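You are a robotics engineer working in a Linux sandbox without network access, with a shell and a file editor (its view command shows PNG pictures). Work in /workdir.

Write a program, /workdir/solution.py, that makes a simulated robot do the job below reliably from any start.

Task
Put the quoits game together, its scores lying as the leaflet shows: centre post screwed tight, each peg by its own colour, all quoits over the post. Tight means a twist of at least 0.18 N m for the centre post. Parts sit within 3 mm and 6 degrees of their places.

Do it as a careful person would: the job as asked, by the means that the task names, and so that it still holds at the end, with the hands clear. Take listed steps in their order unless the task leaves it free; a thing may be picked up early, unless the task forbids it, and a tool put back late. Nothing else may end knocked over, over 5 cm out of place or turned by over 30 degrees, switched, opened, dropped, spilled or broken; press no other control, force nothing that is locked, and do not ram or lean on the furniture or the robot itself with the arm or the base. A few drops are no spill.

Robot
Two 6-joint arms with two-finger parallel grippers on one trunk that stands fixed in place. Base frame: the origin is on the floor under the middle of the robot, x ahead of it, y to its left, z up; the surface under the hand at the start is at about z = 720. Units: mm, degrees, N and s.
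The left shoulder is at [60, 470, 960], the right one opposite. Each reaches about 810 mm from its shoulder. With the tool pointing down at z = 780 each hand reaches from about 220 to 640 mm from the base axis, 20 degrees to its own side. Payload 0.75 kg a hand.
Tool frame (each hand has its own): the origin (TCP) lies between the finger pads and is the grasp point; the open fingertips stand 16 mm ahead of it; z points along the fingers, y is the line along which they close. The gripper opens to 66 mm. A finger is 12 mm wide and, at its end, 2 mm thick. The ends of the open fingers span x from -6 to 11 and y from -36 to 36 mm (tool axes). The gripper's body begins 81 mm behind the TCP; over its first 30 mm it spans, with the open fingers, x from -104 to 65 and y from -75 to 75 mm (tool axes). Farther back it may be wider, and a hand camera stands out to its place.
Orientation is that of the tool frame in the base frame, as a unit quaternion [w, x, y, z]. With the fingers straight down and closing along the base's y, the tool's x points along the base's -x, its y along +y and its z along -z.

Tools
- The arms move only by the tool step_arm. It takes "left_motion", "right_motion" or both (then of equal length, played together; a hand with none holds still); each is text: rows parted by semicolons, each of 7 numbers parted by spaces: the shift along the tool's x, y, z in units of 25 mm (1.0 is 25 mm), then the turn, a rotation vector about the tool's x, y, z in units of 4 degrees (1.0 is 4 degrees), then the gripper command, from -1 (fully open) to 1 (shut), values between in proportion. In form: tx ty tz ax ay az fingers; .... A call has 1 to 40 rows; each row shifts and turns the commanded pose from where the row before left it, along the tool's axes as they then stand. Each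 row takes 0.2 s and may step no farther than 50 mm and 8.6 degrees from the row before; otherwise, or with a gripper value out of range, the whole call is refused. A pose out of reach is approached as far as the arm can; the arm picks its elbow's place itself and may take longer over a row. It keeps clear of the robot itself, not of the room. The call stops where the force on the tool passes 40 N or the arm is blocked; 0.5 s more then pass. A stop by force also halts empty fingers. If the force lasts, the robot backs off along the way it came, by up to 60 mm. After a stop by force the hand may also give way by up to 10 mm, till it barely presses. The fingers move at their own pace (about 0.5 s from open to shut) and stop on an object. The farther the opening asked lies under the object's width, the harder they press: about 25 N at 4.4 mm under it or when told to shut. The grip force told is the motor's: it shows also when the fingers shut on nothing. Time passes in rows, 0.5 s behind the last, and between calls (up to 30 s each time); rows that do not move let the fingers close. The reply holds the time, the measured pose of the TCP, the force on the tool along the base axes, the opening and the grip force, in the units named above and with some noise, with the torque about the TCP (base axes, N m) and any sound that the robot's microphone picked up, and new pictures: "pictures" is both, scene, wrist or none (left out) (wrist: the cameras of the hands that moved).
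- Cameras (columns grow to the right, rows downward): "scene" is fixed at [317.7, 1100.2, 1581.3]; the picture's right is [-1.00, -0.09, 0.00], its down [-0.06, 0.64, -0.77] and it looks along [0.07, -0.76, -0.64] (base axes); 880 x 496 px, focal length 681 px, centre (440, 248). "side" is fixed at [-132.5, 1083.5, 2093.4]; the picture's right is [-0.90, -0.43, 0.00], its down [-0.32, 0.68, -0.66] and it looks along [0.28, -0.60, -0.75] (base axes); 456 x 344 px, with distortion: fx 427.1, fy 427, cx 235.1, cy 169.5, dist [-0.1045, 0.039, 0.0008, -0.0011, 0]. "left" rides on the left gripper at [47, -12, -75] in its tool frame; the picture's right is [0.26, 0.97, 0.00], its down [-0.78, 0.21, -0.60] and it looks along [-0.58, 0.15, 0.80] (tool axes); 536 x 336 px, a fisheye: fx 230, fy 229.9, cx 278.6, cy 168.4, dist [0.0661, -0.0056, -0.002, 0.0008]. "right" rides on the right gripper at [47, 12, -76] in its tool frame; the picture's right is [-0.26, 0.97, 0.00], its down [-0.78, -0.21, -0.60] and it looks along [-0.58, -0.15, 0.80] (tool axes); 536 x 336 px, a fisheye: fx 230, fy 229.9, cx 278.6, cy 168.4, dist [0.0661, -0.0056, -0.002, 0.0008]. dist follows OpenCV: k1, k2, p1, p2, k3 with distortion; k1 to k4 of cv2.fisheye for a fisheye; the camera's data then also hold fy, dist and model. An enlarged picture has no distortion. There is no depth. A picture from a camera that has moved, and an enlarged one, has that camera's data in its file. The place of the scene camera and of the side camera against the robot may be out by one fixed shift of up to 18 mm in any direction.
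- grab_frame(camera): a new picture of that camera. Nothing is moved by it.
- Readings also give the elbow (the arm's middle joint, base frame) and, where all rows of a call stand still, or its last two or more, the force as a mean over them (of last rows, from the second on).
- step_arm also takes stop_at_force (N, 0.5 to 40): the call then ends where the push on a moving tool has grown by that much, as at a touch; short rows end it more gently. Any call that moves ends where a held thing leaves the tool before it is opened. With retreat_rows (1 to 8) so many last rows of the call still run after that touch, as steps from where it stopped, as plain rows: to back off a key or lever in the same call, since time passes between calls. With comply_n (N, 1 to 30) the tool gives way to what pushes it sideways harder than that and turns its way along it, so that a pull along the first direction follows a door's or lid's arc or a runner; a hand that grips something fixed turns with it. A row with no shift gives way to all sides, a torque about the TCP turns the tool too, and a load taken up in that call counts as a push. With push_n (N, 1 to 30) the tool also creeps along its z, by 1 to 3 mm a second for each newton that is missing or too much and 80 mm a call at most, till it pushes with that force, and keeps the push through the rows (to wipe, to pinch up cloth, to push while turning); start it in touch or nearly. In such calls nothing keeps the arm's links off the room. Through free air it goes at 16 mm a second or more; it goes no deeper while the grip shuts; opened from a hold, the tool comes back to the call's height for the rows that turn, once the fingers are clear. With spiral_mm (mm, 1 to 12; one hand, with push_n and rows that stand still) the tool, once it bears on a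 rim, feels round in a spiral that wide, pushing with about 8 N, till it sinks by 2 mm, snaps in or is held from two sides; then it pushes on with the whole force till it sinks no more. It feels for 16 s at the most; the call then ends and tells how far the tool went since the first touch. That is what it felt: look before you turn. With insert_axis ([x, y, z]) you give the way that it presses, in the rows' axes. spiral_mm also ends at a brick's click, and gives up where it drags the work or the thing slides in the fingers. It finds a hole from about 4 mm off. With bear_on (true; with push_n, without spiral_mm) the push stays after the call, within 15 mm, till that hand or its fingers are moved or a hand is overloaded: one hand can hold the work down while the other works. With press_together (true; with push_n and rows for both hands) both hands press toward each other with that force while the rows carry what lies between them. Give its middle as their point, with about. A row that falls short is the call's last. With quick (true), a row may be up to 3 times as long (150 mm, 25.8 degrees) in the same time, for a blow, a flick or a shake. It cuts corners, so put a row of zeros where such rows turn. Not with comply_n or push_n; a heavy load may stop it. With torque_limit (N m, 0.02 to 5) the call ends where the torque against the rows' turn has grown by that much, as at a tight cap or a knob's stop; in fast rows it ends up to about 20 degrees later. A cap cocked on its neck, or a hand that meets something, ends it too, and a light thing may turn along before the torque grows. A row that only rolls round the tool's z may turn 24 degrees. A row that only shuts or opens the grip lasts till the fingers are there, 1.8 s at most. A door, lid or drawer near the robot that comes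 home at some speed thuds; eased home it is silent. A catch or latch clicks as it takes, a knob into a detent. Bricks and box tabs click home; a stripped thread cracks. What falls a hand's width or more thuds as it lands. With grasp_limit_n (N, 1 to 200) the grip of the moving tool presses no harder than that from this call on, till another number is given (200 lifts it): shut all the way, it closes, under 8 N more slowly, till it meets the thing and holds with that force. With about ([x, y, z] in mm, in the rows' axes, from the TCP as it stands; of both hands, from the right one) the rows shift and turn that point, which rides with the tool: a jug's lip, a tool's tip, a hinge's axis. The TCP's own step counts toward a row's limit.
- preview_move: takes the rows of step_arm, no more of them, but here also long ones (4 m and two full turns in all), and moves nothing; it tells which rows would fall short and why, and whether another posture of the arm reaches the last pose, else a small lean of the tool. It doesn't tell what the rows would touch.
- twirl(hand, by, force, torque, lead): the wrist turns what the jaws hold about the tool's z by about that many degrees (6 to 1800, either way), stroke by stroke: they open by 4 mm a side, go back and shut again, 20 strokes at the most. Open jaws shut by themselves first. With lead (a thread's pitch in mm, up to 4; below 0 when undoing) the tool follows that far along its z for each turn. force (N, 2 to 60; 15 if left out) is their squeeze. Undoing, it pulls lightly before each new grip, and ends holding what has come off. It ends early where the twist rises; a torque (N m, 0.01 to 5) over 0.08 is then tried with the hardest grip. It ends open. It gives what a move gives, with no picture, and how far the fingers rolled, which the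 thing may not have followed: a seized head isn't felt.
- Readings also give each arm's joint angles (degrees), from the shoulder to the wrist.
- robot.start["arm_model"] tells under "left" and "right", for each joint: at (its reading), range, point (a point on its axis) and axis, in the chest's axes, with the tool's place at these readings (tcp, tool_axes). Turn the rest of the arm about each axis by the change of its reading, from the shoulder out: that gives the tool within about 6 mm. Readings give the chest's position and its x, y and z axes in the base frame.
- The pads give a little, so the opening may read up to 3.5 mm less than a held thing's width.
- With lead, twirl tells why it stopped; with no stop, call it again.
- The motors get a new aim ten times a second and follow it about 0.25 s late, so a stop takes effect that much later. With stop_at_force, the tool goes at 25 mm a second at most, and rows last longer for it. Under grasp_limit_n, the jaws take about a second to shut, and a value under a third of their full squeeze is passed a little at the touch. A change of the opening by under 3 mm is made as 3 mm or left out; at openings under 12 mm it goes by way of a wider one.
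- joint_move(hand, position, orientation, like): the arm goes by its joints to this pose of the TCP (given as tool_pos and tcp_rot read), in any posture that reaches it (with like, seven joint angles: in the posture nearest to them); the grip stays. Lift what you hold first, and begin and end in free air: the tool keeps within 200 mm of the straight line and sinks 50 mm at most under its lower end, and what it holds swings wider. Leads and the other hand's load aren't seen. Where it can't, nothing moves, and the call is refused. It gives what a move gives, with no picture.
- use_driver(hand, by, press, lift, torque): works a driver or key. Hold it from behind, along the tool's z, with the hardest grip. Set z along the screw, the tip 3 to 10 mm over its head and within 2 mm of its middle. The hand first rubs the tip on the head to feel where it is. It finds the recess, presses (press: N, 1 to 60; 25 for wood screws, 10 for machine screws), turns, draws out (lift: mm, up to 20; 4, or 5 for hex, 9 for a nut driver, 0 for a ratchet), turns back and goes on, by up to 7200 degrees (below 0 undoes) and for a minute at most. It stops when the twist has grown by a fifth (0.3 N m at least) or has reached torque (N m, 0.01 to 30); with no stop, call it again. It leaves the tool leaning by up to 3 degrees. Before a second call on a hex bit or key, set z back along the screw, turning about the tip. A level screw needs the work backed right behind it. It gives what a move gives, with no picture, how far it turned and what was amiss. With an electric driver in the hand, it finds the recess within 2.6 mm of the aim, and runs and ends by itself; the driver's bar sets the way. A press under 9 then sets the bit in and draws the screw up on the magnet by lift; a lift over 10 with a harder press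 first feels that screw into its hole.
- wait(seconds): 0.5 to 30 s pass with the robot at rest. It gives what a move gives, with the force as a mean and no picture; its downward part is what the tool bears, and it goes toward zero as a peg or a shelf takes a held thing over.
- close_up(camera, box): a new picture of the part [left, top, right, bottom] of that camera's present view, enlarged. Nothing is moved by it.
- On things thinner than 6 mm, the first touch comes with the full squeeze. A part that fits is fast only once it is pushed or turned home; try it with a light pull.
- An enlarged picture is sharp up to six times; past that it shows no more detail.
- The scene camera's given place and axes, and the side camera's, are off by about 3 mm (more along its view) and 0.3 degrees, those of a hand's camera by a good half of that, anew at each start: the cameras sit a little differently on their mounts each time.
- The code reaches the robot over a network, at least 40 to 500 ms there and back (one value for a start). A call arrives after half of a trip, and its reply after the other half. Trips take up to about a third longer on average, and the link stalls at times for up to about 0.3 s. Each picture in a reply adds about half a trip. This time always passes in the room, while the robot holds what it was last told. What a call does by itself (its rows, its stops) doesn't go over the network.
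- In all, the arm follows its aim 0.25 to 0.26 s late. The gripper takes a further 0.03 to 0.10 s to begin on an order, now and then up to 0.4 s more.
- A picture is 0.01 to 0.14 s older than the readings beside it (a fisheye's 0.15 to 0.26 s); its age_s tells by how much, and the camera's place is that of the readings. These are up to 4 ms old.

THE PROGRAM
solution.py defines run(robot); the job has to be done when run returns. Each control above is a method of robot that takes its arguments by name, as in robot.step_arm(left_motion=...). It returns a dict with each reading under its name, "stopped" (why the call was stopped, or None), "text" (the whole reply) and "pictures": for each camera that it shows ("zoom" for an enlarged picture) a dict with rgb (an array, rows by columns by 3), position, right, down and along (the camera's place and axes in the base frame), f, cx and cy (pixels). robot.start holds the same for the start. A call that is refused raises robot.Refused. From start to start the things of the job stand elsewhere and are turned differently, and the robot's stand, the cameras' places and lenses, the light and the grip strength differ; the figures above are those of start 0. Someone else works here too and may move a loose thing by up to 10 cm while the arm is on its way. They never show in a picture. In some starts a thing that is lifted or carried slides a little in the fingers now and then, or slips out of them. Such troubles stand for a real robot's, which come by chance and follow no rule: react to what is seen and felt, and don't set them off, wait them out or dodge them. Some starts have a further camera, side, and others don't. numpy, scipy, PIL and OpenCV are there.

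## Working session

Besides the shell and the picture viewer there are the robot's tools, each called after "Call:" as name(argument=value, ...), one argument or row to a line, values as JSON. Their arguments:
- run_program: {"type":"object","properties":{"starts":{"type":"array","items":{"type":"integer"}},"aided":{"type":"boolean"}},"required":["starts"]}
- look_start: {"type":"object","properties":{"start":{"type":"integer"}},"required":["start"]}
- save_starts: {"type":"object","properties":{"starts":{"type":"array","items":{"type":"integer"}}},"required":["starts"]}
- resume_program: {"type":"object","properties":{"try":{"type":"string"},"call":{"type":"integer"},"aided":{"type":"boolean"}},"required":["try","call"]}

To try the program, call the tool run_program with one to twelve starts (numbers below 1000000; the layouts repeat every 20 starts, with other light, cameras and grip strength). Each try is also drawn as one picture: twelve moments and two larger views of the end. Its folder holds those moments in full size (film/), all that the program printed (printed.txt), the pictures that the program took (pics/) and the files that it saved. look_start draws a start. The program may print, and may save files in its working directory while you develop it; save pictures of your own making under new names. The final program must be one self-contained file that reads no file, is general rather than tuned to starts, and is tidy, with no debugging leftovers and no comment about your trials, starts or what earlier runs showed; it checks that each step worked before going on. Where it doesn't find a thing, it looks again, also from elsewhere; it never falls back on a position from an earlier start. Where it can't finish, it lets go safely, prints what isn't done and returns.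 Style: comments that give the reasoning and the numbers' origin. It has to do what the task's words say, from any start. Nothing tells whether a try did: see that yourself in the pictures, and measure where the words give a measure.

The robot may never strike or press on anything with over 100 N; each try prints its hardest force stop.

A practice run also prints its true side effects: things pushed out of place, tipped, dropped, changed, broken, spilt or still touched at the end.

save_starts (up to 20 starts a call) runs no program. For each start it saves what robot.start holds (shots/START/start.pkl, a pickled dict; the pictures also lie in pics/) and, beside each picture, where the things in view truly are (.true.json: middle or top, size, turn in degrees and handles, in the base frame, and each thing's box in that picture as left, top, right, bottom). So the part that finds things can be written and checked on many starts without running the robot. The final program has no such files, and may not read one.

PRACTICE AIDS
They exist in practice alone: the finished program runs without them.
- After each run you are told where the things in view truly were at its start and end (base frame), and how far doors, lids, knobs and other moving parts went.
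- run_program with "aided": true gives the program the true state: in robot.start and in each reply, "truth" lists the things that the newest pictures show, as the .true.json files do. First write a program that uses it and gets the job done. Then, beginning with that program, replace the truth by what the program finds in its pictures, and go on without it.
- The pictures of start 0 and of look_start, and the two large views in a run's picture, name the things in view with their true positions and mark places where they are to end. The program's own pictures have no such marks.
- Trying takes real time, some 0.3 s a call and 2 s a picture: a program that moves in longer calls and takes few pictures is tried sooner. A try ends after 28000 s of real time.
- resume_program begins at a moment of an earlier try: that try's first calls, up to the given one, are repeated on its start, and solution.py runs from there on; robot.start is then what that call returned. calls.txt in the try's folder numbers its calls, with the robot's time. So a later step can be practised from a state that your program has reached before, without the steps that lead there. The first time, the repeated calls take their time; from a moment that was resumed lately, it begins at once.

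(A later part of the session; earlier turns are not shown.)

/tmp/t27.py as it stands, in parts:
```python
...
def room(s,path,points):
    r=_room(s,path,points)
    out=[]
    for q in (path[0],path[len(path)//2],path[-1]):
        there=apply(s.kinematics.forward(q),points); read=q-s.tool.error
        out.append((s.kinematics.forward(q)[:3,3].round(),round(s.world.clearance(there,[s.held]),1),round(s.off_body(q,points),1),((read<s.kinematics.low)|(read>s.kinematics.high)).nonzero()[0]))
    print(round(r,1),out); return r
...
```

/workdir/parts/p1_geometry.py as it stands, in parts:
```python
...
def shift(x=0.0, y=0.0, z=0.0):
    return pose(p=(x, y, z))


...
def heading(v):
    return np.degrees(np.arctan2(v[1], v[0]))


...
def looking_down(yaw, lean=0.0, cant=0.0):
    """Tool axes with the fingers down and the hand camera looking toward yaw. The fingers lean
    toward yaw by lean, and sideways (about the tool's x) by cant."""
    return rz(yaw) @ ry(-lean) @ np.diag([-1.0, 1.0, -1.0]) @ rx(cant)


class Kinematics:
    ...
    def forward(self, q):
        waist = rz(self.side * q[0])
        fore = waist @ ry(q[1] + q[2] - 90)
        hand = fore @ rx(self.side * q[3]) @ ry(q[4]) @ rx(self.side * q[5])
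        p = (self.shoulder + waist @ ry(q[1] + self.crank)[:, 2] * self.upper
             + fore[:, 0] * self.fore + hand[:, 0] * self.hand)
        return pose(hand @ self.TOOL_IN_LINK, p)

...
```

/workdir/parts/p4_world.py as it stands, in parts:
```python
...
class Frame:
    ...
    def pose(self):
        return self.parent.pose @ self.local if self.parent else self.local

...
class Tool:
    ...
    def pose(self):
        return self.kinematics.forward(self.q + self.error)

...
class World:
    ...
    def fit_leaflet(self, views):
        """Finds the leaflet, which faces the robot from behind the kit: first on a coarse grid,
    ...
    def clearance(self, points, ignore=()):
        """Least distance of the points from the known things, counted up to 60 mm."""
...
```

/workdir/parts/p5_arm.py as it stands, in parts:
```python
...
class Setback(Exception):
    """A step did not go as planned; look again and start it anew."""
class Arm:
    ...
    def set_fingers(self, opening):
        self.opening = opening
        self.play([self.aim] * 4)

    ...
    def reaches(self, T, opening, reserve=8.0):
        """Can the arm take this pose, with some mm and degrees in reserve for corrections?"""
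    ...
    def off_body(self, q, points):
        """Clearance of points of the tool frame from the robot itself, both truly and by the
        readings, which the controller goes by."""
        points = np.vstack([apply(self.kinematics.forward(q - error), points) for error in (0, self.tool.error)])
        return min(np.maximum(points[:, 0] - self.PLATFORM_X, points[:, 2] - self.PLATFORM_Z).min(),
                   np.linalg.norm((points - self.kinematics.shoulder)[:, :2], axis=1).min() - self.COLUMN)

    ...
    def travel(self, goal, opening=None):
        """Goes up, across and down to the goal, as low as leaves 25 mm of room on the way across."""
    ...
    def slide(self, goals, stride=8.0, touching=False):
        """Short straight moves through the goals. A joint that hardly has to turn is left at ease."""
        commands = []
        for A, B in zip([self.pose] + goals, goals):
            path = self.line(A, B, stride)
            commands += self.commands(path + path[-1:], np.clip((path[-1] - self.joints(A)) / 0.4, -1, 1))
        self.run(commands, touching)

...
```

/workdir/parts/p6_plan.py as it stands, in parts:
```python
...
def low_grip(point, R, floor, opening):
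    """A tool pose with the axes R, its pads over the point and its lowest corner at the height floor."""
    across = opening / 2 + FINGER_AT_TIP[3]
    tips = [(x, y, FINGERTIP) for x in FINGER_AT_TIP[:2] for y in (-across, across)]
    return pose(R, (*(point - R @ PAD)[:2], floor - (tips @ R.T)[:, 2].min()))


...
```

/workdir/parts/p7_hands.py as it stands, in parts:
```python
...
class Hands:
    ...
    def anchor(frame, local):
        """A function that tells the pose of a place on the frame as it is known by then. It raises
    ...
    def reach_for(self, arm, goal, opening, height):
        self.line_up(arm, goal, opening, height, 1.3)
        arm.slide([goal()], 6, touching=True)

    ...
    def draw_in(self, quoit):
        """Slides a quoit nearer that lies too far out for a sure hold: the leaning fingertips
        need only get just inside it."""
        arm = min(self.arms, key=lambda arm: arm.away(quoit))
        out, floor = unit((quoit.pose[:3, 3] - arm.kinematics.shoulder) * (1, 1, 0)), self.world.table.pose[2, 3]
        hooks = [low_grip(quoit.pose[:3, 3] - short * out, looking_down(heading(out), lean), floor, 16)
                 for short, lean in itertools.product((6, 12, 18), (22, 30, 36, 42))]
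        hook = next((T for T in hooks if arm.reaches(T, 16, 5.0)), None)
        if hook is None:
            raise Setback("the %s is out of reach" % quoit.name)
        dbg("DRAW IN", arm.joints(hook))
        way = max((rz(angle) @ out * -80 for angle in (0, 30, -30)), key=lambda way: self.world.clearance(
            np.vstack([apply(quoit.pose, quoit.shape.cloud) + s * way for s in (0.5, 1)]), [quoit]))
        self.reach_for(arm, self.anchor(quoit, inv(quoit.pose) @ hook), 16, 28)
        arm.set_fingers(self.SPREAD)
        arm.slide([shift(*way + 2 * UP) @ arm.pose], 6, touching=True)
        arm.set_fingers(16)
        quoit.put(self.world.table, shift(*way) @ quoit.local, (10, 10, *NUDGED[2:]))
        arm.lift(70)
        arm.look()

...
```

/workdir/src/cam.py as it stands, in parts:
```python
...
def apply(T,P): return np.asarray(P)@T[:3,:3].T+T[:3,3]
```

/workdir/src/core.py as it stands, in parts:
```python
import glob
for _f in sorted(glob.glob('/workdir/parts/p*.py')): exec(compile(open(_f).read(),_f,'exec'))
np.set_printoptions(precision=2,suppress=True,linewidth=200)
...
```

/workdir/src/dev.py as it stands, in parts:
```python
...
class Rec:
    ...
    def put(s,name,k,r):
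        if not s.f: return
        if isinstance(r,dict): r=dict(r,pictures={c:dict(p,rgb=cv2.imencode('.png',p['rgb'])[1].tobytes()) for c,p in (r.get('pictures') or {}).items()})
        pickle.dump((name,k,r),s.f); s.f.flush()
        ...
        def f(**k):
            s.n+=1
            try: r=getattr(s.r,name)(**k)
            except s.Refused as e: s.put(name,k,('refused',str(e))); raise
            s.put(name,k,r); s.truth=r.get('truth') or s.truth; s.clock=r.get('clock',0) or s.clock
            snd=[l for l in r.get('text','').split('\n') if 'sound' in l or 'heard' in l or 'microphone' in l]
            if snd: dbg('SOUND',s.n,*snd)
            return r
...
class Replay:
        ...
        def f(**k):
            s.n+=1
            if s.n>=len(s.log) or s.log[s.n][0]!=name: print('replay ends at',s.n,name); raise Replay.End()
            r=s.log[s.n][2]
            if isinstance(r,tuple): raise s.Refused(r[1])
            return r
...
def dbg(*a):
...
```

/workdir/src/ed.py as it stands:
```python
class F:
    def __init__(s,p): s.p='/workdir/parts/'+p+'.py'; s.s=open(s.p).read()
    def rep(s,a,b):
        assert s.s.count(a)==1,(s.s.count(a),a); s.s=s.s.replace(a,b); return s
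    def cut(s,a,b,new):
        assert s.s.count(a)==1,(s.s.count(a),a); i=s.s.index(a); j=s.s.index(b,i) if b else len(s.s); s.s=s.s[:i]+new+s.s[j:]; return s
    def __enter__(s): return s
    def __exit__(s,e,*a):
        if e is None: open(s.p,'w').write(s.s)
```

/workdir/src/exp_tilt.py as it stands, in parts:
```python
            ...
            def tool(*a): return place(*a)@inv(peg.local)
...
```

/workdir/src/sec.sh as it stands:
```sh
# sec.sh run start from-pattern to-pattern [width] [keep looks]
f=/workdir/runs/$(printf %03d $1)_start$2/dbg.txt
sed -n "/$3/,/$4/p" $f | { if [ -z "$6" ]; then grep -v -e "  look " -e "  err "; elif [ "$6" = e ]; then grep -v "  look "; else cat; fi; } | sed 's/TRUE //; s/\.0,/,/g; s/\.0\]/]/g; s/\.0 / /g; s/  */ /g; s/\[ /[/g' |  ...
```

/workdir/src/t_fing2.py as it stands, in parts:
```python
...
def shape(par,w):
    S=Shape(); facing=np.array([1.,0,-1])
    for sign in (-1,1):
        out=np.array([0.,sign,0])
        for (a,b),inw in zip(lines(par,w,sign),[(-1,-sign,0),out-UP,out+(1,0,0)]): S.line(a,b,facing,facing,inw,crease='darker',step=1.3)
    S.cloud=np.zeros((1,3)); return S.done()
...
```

```bash
cd /workdir && cp -r parts parts_bak4 && cat src/t_plan.py; ls shots | head -30 | tr '\n' ' '; sh src/sec.sh 32 24 "DRAW IN" "END" 150 l | head -60
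```

```text
# dry run of the whole job on surveyed layouts, with a perfect robot and no pictures
import sys; sys.path.insert(0,'/workdir/src')
from t_sv import *
import traceback
class Fake:
    class Refused(Exception): pass
    def __init__(s,J): s.J=J; s.T={a.hand:a.kinematics.forward(a.tool.q) for a in J.arms}; s.n=0; s.rows=0; s.strokes=0; s.truth=None
    def step_arm(s,**k):
        s.n+=1; r={'stopped':None}
        for a in s.J.arms:
            h=a.hand
            if h+'_motion' in k:
                for row in k[h+'_motion'].split(';'):
                    v=np.array(row.split(),float); s.rows+=1
                    if np.linalg.norm(v[:3])>2 or (np.linalg.norm(v[3:6])>2.15 and (abs(v[:5]).max()>1e-4 or abs(v[5])>6)): raise s.Refused(row)
                    s.T[h]=s.T[h]@twist(v[:6]*np.repeat([25,4],3))
            T=s.T[h]; r.update({h+'_tool_pos':T[:3,3],h+'_tcp_rot':np.roll(Rotation.from_matrix(T[:3,:3]).as_quat(),1),h+'_width':np.mean(a.held.shape.span) if a.held else a.opening,h+'_grip_force':0,h+'_contact_force':0,h+'_ft_torque':[0,0,.3*(s.J.turned>1440)]})
        return r
def setup(i):
    core.dbg=dev.dbg=lambda *a:0
    Arm.look=dev.look; J,T,views=replay(i); W=J.world; W.fit_leaflet(views); W.fit_rack(); J.planner.map_table(views)
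    for t in W.kit: t.misses=0
    J.racked={p:inv(W.rack.pose)@p.pose for p in W.pegs}
    rob=Fake(J); Arm.look=lambda s,d=None: setattr(rob,'n',rob.n+1); Arm.holds=lambda s,t:True; Arm.FRICTION=np.zeros(6); Arm.press=lambda s,f,p,g=None: g is not None and s.slide([g]); Arm.error=dev._err
    for a in J.arms: a.robot=rob; a.command=rob.T[a.hand]
    J.robot=rob
    return J,rob
if __name__=='__main__':
  for i in sys.argv[1:]:
    J,rob=setup(i); out=[]
    def d(*a):
        if a[0]=='TAKE': out.append('%s/%s%.0f'%(a[1][:3] if a[1][0]!='q' else 'q',a[2][0],a[3]))
        elif a[0]=='SET DOWN': out.append('>%d,%d'%tuple(a[2][:2]))
        elif a[0]=='site': out.append('site(%d %d,%d %d)'%(a[1],*a[2][:2],a[3]))
        elif a[0]=='SETBACK' and out[-1:]!=['!!'+str(a[1])]: out.append('!!'+str(a[1]))
    core.dbg=d; core.print=lambda *a:0; t0=time.time()
    try: J.assemble(); J.finish()
    except Exception: traceback.print_exc()
    import t_map; cv2.imwrite('/tmp/map%s.png'%i,t_map.draw(J,i))
    print(i,'%.0fs %d calls %d rows'%(time.time()-t0,rob.n,rob.rows),' '.join(out),'UNDONE' if not all(J.done(t) for t in J.world.kit[1:]) else 'ok',flush=True)
0 1 10 11 12 13 14 15 16 17 18 19 2 3 4 5 6 7 8 9 DRAW IN [31.45 65.98 49.36 0. 28.66 -0. ]
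 look 535r q1:30/1.00
 look 537r q1:88/0.92
 err [0.96 -1.62 1.08] [-0.66 -0.48 0.22]
 err [-2.39 0.04 -2.76] [-0.21 0.5 0.03]
 err [-1.21 -0.08 -1.1 ] [0.1 0.2 0.09]
 look 540r q1:91/0.92
 err [-1.2 -0.65 -1.17] [0.19 0.19 0.07]
 look 546r q1:80/0.00!
SEEK quoit 1 0
 look 549r upp:39/0.52? red:27/0.93 q1:100/0.00!
SEEK quoit 1 90
 look 551r low:97/0.82 upp:51/0.48! red:52/0.96 cen:32/0.94 q1:102/0.10!
SEEK quoit 1 -90
 look 553r q1:99/0.09!
SWEEP for quoit 1 right
 look 555r low:105/0.90 upp:103/0.97 blu:32/1.00 gre:45/0.91 cen:47/0.87 q1:90/0.00!
 look 557r low:52/1.00 upp:59/0.94 red:50/0.96 yel:50/0.96 cen:48/0.90 q1:90/0.00!
 look 559r q1:88/0.00!
 look 561r low:48/0.87
 look 563r
 look 565r q1:35/0.00!
 look 567r low:38/0.81 upp:40/0.69 red:43/0.95 yel:36/0.97 q1:90/0.12!
 look 569r low:118/0.57! upp:140/0.83 red:45/0.64 gre:52/1.00 yel:44/1.00 q1:95/0.00!
 look 571r q1:40/0.00!
SWEEP for quoit 1 left
 look 574l low:81/0.93 upp:116/0.99 red:25/1.00 blu:51/1.00 gre:39/1.00 yel:43/0.93 cen:34/0.88 rac:68/1.00
 look 576l low:36/0.92 upp:41/0.98 red:52/1.00 yel:54/0.96 q1:30/0.00?
 look 578l upp:29/0.96 yel:52/0.92 q1:74/0.00! rac:57/0.98
 look 580l low:63/0.94 upp:70/0.97 red:48/1.00 blu:28/0.93 cen:49/0.96 q1:29/0.00? rac:30/1.00
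 look 582l rac:32/1.00
 look 584l
 look 586l low:119/0.91 upp:81/1.00 red:29/1.00 blu:50/1.00 yel:45/0.96 q1:69/0.00!
 look 588l low:35/0.94 red:45/1.00 q1:86/0.00!
 look 590l low:61/1.00 upp:44/1.00 blu:41/1.00 yel:52/0.94 rac:74/0.98
SETBACK the quoit 1 is nowhere to be seen
STEP quoit 1 call 591 clock 1206.1
SEEK quoit 1 0
 look 593r upp:41/0.67 red:29/1.00 yel:27/1.00 q1:99/0.00!
SEEK quoit 1 90
 look 595r low:97/0.87 upp:53/0.44! red:59/0.97 cen:31/0.90 q1:100/0.00!
SEEK quoit 1 -90
 look 597r q1:100/0.00!
SWEEP for quoit 1 right
 look 599r low:111/0.88 upp:106/1.00 blu:28/1.00 gre:36/0.92 cen:49/0.90 q1:91/0.00!
 look 601r low:56/0.98 upp:61/0.98 red:54/1.00 yel:51/0.98 cen:49/0.88 q1:95/0.00!
 look 603r q1:89/0.00!
 look 605r low:45/0.93
 look 607r
 look 609r q1:29/0.00?
 look 611r low:34/0.78 upp:38/0.81 red:39/0.95 yel:33/0.94 q1:95/0.00!
 look 613r low:121/0.59! upp:134/0.84 red:46/0.80 gre:51/1.00 yel:44/1.00 q1:95/0.00!
 look 615r q1:41/0.00!
SWEEP for quoit 1 left
 look 618l low:79/0.94 upp:117/0.99 red:26/1.00 blu:45/1.00 gre:39/0.97 yel:47/1.00 cen:38/1.00 rac:67/0.98
 look 620l low:38/0.92 upp:39/0.97 red:53/1.00 yel:50/0.94 q1:24/0.00?
 look 622l upp:29/0.96 yel:51/0.86 q1:75/0.00! rac:57/0.98
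 look 624l low:62/0.94 upp:69/1.00 red:46/1.00 blu:39/0.38 cen:45/1.00 q1:31/0.00! rac:30/1.00
 look 626l rac:32/1.00
 look 628l
```

```bash
cd /workdir && cat > /tmp/e1.py <<'E'
import sys; sys.path.insert(0,'/workdir/src')
from ed import F
with F('p5_arm') as f:
    f.cut('''    def room(self, path, points):''','''    def travel(''','''    def room(self, path, points):
        """Least clearance along a path, from the things, the table and the robot itself. The last
        counts only where the path comes closer to the robot than its ends have to."""
        body, table = [self.off_body(q, points) for q in path], self.world.table.pose[2, 3]
        least = min(body) if min(body) < min(body[0], body[-1]) - 1 else 60.0
        for q in path:
            read = q - self.tool.error
            if (read < self.kinematics.low).any() or (read > self.kinematics.high).any():
                return -1.0
            there = apply(self.kinematics.forward(q), points)
            least = min(least, there[:, 2].min() - table, self.world.clearance(there, [self.held]))
        return least

''')
with F('p7_hands') as f:
    f.rep('''        """Slides a quoit nearer that lies too far out for a sure hold: the leaning fingertips
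        need only get just inside it."""''','''        """Rakes a quoit nearer that lies too far out for a sure hold: the leaning fingertips need
        only get just inside it. They aren't spread, as their corners would dig into the rope."""''')
    f.rep("rz(angle) @ out * -80","rz(angle) @ out * -90")
    f.cut('''        arm.set_fingers(self.SPREAD)
        arm.slide([shift(*way + 2 * UP)''','''        quoit.put(self.world.table''','''        arm.slide([shift(*way - 10 * UP) @ arm.pose], 6, touching=True)  # the arm sags less as it folds
        dbg("raked", arm.pose[:3, 3], arm.reply[arm.hand + "_contact_force"])
''')
E
python3 /tmp/e1.py && sed -e 's#CK#032_start24/ck_532.pkl#' -e 's#BODY#J.attempt(J.ring_post,J.world.quoits[0]); tr(rob,"quoit")#' src/sol_res.py > solution.py && cat solution.py
```

```text
import os; os.environ["OMP_NUM_THREADS"]=os.environ["OPENBLAS_NUM_THREADS"]="1"
import sys; sys.path.insert(0,"/workdir/src")
from dev import *
cv2.setNumThreads(1)
def run(robot):
    rob=Rec(robot); J=load_ck('/workdir/runs/032_start24/ck_532.pkl',rob)
    J.attempt(J.ring_post,J.world.quoits[0]); tr(rob,"quoit")
    dbg('END',rob.n,rob.clock)
```

Call:
resume_program(
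  try="032_start24",
  call=532,
  aided=true,
)

```text
start 24: the program ran to its end; ended at 1143 s after 33 calls; force stops 0; side effects: none; picture: runs/035_start24/film.png
truly, at the start (base frame, mm): lower cross bar middle [347.0, 73.0, 739.0], turned -169.0 degrees; upper cross bar middle [354.0, -65.0, 732.0], turned 8.0 degrees; red quoit peg middle [350.0, 436.0, 772.0], turned -83.0 degrees; blue quoit peg middle [338.0, 539.0, 772.0], turned -83.0 degrees; green quoit peg middle [356.0, 384.0, 772.0], turned -83.0 degrees; yellow quoit peg middle [344.0, 487.0, 772.0], turned -83.0 degrees; rope quoit middle [225.0, -282.0, 727.0], turned -31.0 degrees; rope quoit middle [352.0, -216.0, 727.0], turned -42.0 degrees; rope quoit middle [651.0, -110.0, 727.0], turned -34.0 degrees; centre post middle [267.0, 270.0, 733.0], turned -44.0 degrees; leaflet middle [626.0, 228.0, 853.0], turned -84.0 degrees
truly, at the end (base frame, mm): lower cross bar middle [348.0, 118.0, 739.0], turned 129.0 degrees; upper cross bar middle [348.0, 118.0, 732.0], turned -140.0 degrees; red quoit peg middle [422.0, 26.0, 770.0], turned -148.0 degrees; blue quoit peg middle [273.0, 210.0, 770.0], turned -119.0 degrees; green quoit peg middle [257.0, 42.0, 770.0], turned 139.0 degrees; yellow quoit peg middle [438.0, 194.0, 770.0], turned -28.0 degrees; rope quoit middle [347.0, 119.0, 751.0], turned -140.0 degrees; rope quoit middle [347.0, 118.0, 765.0], turned 72.0 degrees; rope quoit middle [346.0, 118.0, 779.0], turned 19.0 degrees; centre post middle [348.0, 118.0, 795.0], turned -89.0 degrees; leaflet middle [626.0, 228.0, 853.0], turned -84.0 degrees
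```

```bash
cd /workdir && sh src/sec.sh 35 24 "STEP" "END" 150 l | grep -v " err " | head -30; cat src/t_calls.py; python3 src/t_calls.py 35 24 6 16 rope | cut -c1-260
```

```text
STEP quoit 1 call 0 clock 0
DRAW IN [31.45 65.98 49.36 0. 28.66 -0. ]
 look 003r q1:27/0.96
 look 005r q1:89/0.91
raked [576.57 -156.43 739.79] [7.9, 4.3, 1.3]
 look 009r q1:89/0.96
TAKE quoit 1 right 2.15 [-0.66 -0.18 11.26 -20.64 156.79 4.01] [33.61 56.8 63.32 -11.05 39.46 25.86]
 look 012r q1:71/1.00
 look 014r q1:96/0.96
 look 017r q1:97/0.97
 look 019r q1:66/0.89
closed 37.7 0.1 None
 look 022r q1:67/0.96
in hand [0.83 0.12 0.58 0.36 0.11 -0.14] 38.2
RING
 look 024r low:77/0.97 red:30/1.00 blu:62/1.00 cen:27/0.74 q1:47/0.43
 look 026r low:95/1.00 red:55/1.00 blu:75/1.00 q1:51/0.45
 look 028r low:106/1.00 red:69/1.00 blu:69/1.00 q1:49/0.45
 look 030r low:131/0.93 red:45/1.00 cen:57/0.93
 at [0.06 1.06 0.61 -0.39 -0.15 0.21] [-0.4, 0, 2.5] 38.7
 look 033r low:103/0.98 upp:29/0.93 red:56/1.00 blu:71/1.00 yel:42/1.00 cen:65/0.83
seated quoit 1 [0. 0. 59. 0. 0. 0.] 0
 red quoit peg [422, 26, 770] yaw -148 tilt 0 [727, 813]
 blue quoit peg [273, 210, 770] yaw -119 tilt 0 [727, 813]
 green quoit peg [257, 42, 770] yaw 139 tilt 0 [727, 813]
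 yellow quoit peg [438, 194, 770] yaw -28 tilt 0 [727, 813]
 rope quoit [347, 119, 751] yaw -140 tilt 0 [744, 758]
 rope quoit [347, 118, 765] yaw 72 tilt 0 [758, 772]
 rope quoit [346, 118, 779] yaw 19 tilt 0 [772, 786]
END 33 1143.1
import sys; sys.path.insert(0,'/workdir/src')
from dev import *
L=rawlog('/workdir/runs/%03d_start%s/log.pkl'%(int(sys.argv[1]),sys.argv[2])); st=L[0][2]; a,b=int(sys.argv[3]),int(sys.argv[4])
K={h:Kinematics(st['arm_model'][h],np.array(st['chest position'])) for h in('left','right')}; C={h:readT(st,h) for h in K}
f=lambda v,d=1:' '.join('%.*f'%(d,x) for x in v)
for n,(name,k,r) in enumerate(L):
    if name!='step_arm' or isinstance(r,tuple): continue
    for h in K:
        if h+'_motion' in k:
            rows=k[h+'_motion'].split(';')
            for row in rows: v=np.array(row.split(),float); C[h]=C[h]@twist(v[:6]*np.repeat([25,4],3))
            if r['stopped']: C[h]=readT(r,h)
            q=K[h].inverse(C[h]); m=K[h].inverse(readT(r,h))
            s=' | '.join('%s %s y%s t%s'%(u['name'][:3],f(u['centre'],0),u['yaw'],u['tilt']) for key in sys.argv[5:] for u in r.get('truth') or () if key in u['name'] and (key!='rope' or np.linalg.norm(u['centre']-C[h][:3,3])<150)).replace('.0','')
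            if a<=n<=b: print(n,h[0],'n%d'%len(rows),'q',f(m),'lag',f(q-m),'F',f(r[h+'_contact_force'],0),'w',r[h+'_width'],(r['stopped'] or '')[:50],s)
6 r n6 q 32.1 66.2 49.1 -3.3 29.0 -1.8 lag 0.1 2.0 -1.4 -2.1 0.7 0.0 F -9 -6 4 w 16.0  rop 651 -110 727 y-34 t0
7 r n17 q 32.1 50.5 84.0 -4.9 8.1 -0.5 lag -0.3 0.9 0.7 -3.3 0.8 1.4 F 8 4 1 w 16.0  rop 588 -151 727 y-38 t1
8 r n9 q 32.2 41.9 85.8 -2.4 15.1 -3.0 lag 0.0 0.1 -0.5 -4.3 1.0 2.1 F 4 3 -4 w 16.0  rop 586 -151 727 y-37 t0
10 r n1 q 32.1 41.9 85.8 -2.9 15.0 -3.0 lag 0.1 0.7 -0.5 -3.9 1.1 2.0 F 3 2 -2 w 16.0  rop 586 -151 727 y-37 t0
11 r n9 q 34.1 46.5 62.4 -13.2 50.8 22.3 lag 0.6 2.2 -1.7 -2.0 1.0 0.3 F -8 -6 1 w 66.0  rop 586 -151 727 y-37 t0
13 r n15 q 34.3 53.9 62.4 -13.4 43.7 23.4 lag 0.2 1.9 -0.8 -1.9 0.3 0.4 F -5 -4 2 w 33.0  rop 586 -151 727 y-37 t0
15 r n13 q 34.6 53.5 62.9 -13.1 42.6 23.4 lag 0.0 2.2 -0.9 -2.0 1.0 0.4 F 1 1 1 w 33.0  rop 586 -151 727 y-37 t0
16 r n13 q 34.3 54.1 62.2 -13.2 43.8 23.4 lag 0.2 1.7 -0.3 -2.0 0.2 0.5 F -3 -2 2 w 33.0  rop 586 -151 727 y-37 t0
```

```bash
cd /workdir && cat > /tmp/e1.py <<'E'
import sys; sys.path.insert(0,'/workdir/src')
from ed import F
with F('p7_hands') as f:
    f.cut('''        hooks = [low_grip(''','''        quoit.put(self.world.table''','''
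        def tips(offset, lean, depth=0):
            return low_grip(quoit.pose[:3, 3] + offset, looking_down(heading(out), lean), floor - depth, 16)

        hooks = [(-short * out, lean) for short, lean in itertools.product((6, 12, 18), (22, 30, 36, 42))
                 if arm.reaches(tips(-short * out, lean), 16, 5.0)]
        if not hooks:
            raise Setback("the %s is out of reach" % quoit.name)
        (offset, lean), rope = hooks[0], apply(quoit.pose, quoit.shape.cloud)
        dbg("DRAW IN", offset, lean)
        way = max((rz(angle) @ out * -90 for angle in (0, 30, -30)),
                  key=lambda way: self.world.clearance(np.vstack([rope + way / 2, rope + way]), [quoit]))
        self.reach_for(arm, self.anchor(quoit, inv(quoit.pose) @ tips(offset, lean)), 16, 28)
        # As the arm folds it sags 10 mm less, and the wrist would straighten if the lean stayed.
        arm.slide([tips(offset + way, lean - 15, 10)], 6, touching=True)
        dbg("raked", arm.pose[:3, 3], arm.reply[arm.hand + "_contact_force"])
''')
    f.rep("quoit.put(self.world.table, shift(*way) @ quoit.local","quoit.put(self.world.table, shift(*0.8 * way) @ quoit.local")
E
python3 /tmp/e1.py
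```

```text
(no output)
```

Call:
resume_program(
  try="032_start24",
  call=532,
  aided=true,
)

```text
start 24: the program ran to its end; ended at 1139 s after 32 calls; force stops 0; side effects: none; picture: runs/036_start24/film.png
truly, at the start (base frame, mm): lower cross bar middle [347.0, 73.0, 739.0], turned -169.0 degrees; upper cross bar middle [354.0, -65.0, 732.0], turned 8.0 degrees; red quoit peg middle [350.0, 436.0, 772.0], turned -83.0 degrees; blue quoit peg middle [338.0, 539.0, 772.0], turned -83.0 degrees; green quoit peg middle [356.0, 384.0, 772.0], turned -83.0 degrees; yellow quoit peg middle [344.0, 487.0, 772.0], turned -83.0 degrees; rope quoit middle [225.0, -282.0, 727.0], turned -31.0 degrees; rope quoit middle [352.0, -216.0, 727.0], turned -42.0 degrees; rope quoit middle [651.0, -110.0, 727.0], turned -34.0 degrees; centre post middle [267.0, 270.0, 733.0], turned -44.0 degrees; leaflet middle [626.0, 228.0, 853.0], turned -84.0 degrees
truly, at the end (base frame, mm): lower cross bar middle [348.0, 118.0, 739.0], turned 129.0 degrees; upper cross bar middle [348.0, 118.0, 732.0], turned -140.0 degrees; red quoit peg middle [422.0, 26.0, 770.0], turned -148.0 degrees; blue quoit peg middle [273.0, 210.0, 770.0], turned -119.0 degrees; green quoit peg middle [257.0, 42.0, 770.0], turned 139.0 degrees; yellow quoit peg middle [438.0, 194.0, 770.0], turned -28.0 degrees; rope quoit middle [347.0, 119.0, 751.0], turned -140.0 degrees; rope quoit middle [347.0, 118.0, 765.0], turned 72.0 degrees; rope quoit middle [348.0, 119.0, 779.0], turned 17.0 degrees; centre post middle [348.0, 118.0, 795.0], turned -89.0 degrees; leaflet middle [626.0, 228.0, 853.0], turned -84.0 degrees
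```

```bash
cd /workdir && sh src/sec.sh 36 24 "STEP" "closed" 150 l | grep -v " err " | head -30; python3 src/t_calls.py 36 24 6 9 rope | cut -c1-260
```

```text
STEP quoit 1 call 0 clock 0
DRAW IN [-5.12 -3.13 0. ] 36
 look 003r q1:27/1.00
 look 005r q1:89/0.85
raked [578.51 -153.77 739.17] [8.9, 5.6, 2.5]
 look 009r q1:97/0.98
TAKE quoit 1 right 2.15 [-0.66 -0.18 11.26 -20.64 156.79 4.01] [33.61 57.77 61.29 -10.8 40.47 25.55]
 look 012r q1:69/1.00
 look 014r q1:95/0.97
 look 016r q1:93/0.97
 look 018r q1:64/0.86
closed 38.9 0.1 None
6 r n6 q 32.0 66.2 49.0 -2.6 29.2 -2.1 lag 0.2 2.2 -1.6 -2.5 0.6 0.5 F -10 -7 5 w 16.0  rop 651 -110 727 y-34 t0
7 r n16 q 32.2 54.9 67.9 -3.0 35.0 -1.3 lag 0.1 1.3 0.5 -2.5 1.0 0.6 F 9 6 2 w 16.0  rop 591 -149 727 y-37 t1
8 r n9 q 32.2 48.0 68.3 -3.0 42.3 -1.4 lag 0.2 0.3 -1.3 -2.2 0.9 0.5 F 1 1 -4 w 16.0  rop 590 -149 727 y-37 t0
```

```bash
cd /workdir && cat > parts/head.txt <<'E'
"""Puts a quoits game together: cross, centre post, four pegs and three quoits.

Both hands first look the table over with their own cameras. Shapes of the parts are fitted to the
edges in every picture, and a Kalman filter keeps track of all parts and of the arms' own errors.
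Then the upper bar is laid into the lower one, the post is stood up, set on the stud and screwed
down, each peg is pressed into the hole by its colour, and the quoits are lowered over the post.

Each step looks before it grips and before it lets go. If a part has been moved, has slipped or
doesn't seat, the step is planned anew from what the cameras then show.
"""

E
cat > /tmp/e1.py <<'E'
import sys; sys.path.insert(0,'/workdir/src')
from ed import F
with F('p7_hands') as f:
    f.rep('''        dbg("leaflet", world.fit_leaflet(views), world''','''        world.fit_leaflet(views)
        dbg("leaflet", world''')
with F('p4_world') as f:
    f.rep('''        return scores.max() / len(views)
''','''        dbg("leaflet score", scores.max() / len(views))
''')
E
python3 /tmp/e1.py
cat > src/build.py <<'E'
import glob,re,sys,ast
out=open('/workdir/parts/head.txt').read()
parts=[]
for f in sorted(glob.glob('/workdir/parts/p*.py')):
    L=[l for l in open(f).read().split('\n') if not re.match(r'\s*dbg\(',l) and not l.rstrip().endswith('# dev')]
    parts.append('\n'.join(L).strip('\n'))
out+='\n\n\n'.join(parts)+'\n'
ast.parse(out); assert 'dbg' not in out
open('/workdir/final.py','w').write(out)
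names=re.findall(r'[A-Za-z_]\w*',re.sub(r'#.*','',re.sub(r'"""(.|\n)*?"""','',out)))
import collections; c=collections.Counter(names); t=ast.parse(out); defs=set()
for n in ast.walk(t):
    if isinstance(n,(ast.FunctionDef,ast.ClassDef)): defs.add(n.name)
    if isinstance(n,ast.Name) and isinstance(n.ctx,ast.Store): defs.add(n.id)
    if isinstance(n,ast.Attribute) and isinstance(n.ctx,ast.Store): defs.add(n.attr)
print('lines',out.count('\n'),'longest',max(map(len,out.split('\n'))),'over120',sum(len(l)>120 for l in out.split('\n')),'used once:',[d for d in defs if c[d]==1])
for fn in ast.walk(t):
    if isinstance(fn,ast.FunctionDef):
        st={n.id for n in ast.walk(fn) if isinstance(n,ast.Name) and isinstance(n.ctx,ast.Store)}|{a.arg for a in fn.args.args}
        ld={n.id for n in ast.walk(fn) if isinstance(n,ast.Name) and isinstance(n.ctx,ast.Load)}
        u=st-ld-{'_','self'}
        if u: print('unused in',fn.name,u)
E
python3 src/build.py; cp src/sol_dev.py solution.py; df -h /workdir | tail -1; du -sh runs
```

```text
lines 2158 longest 129 over120 13 used once: ['STUD_PITCH']
/dev/vda        252G  9.5G   72G  12% /
7.9G	runs
```

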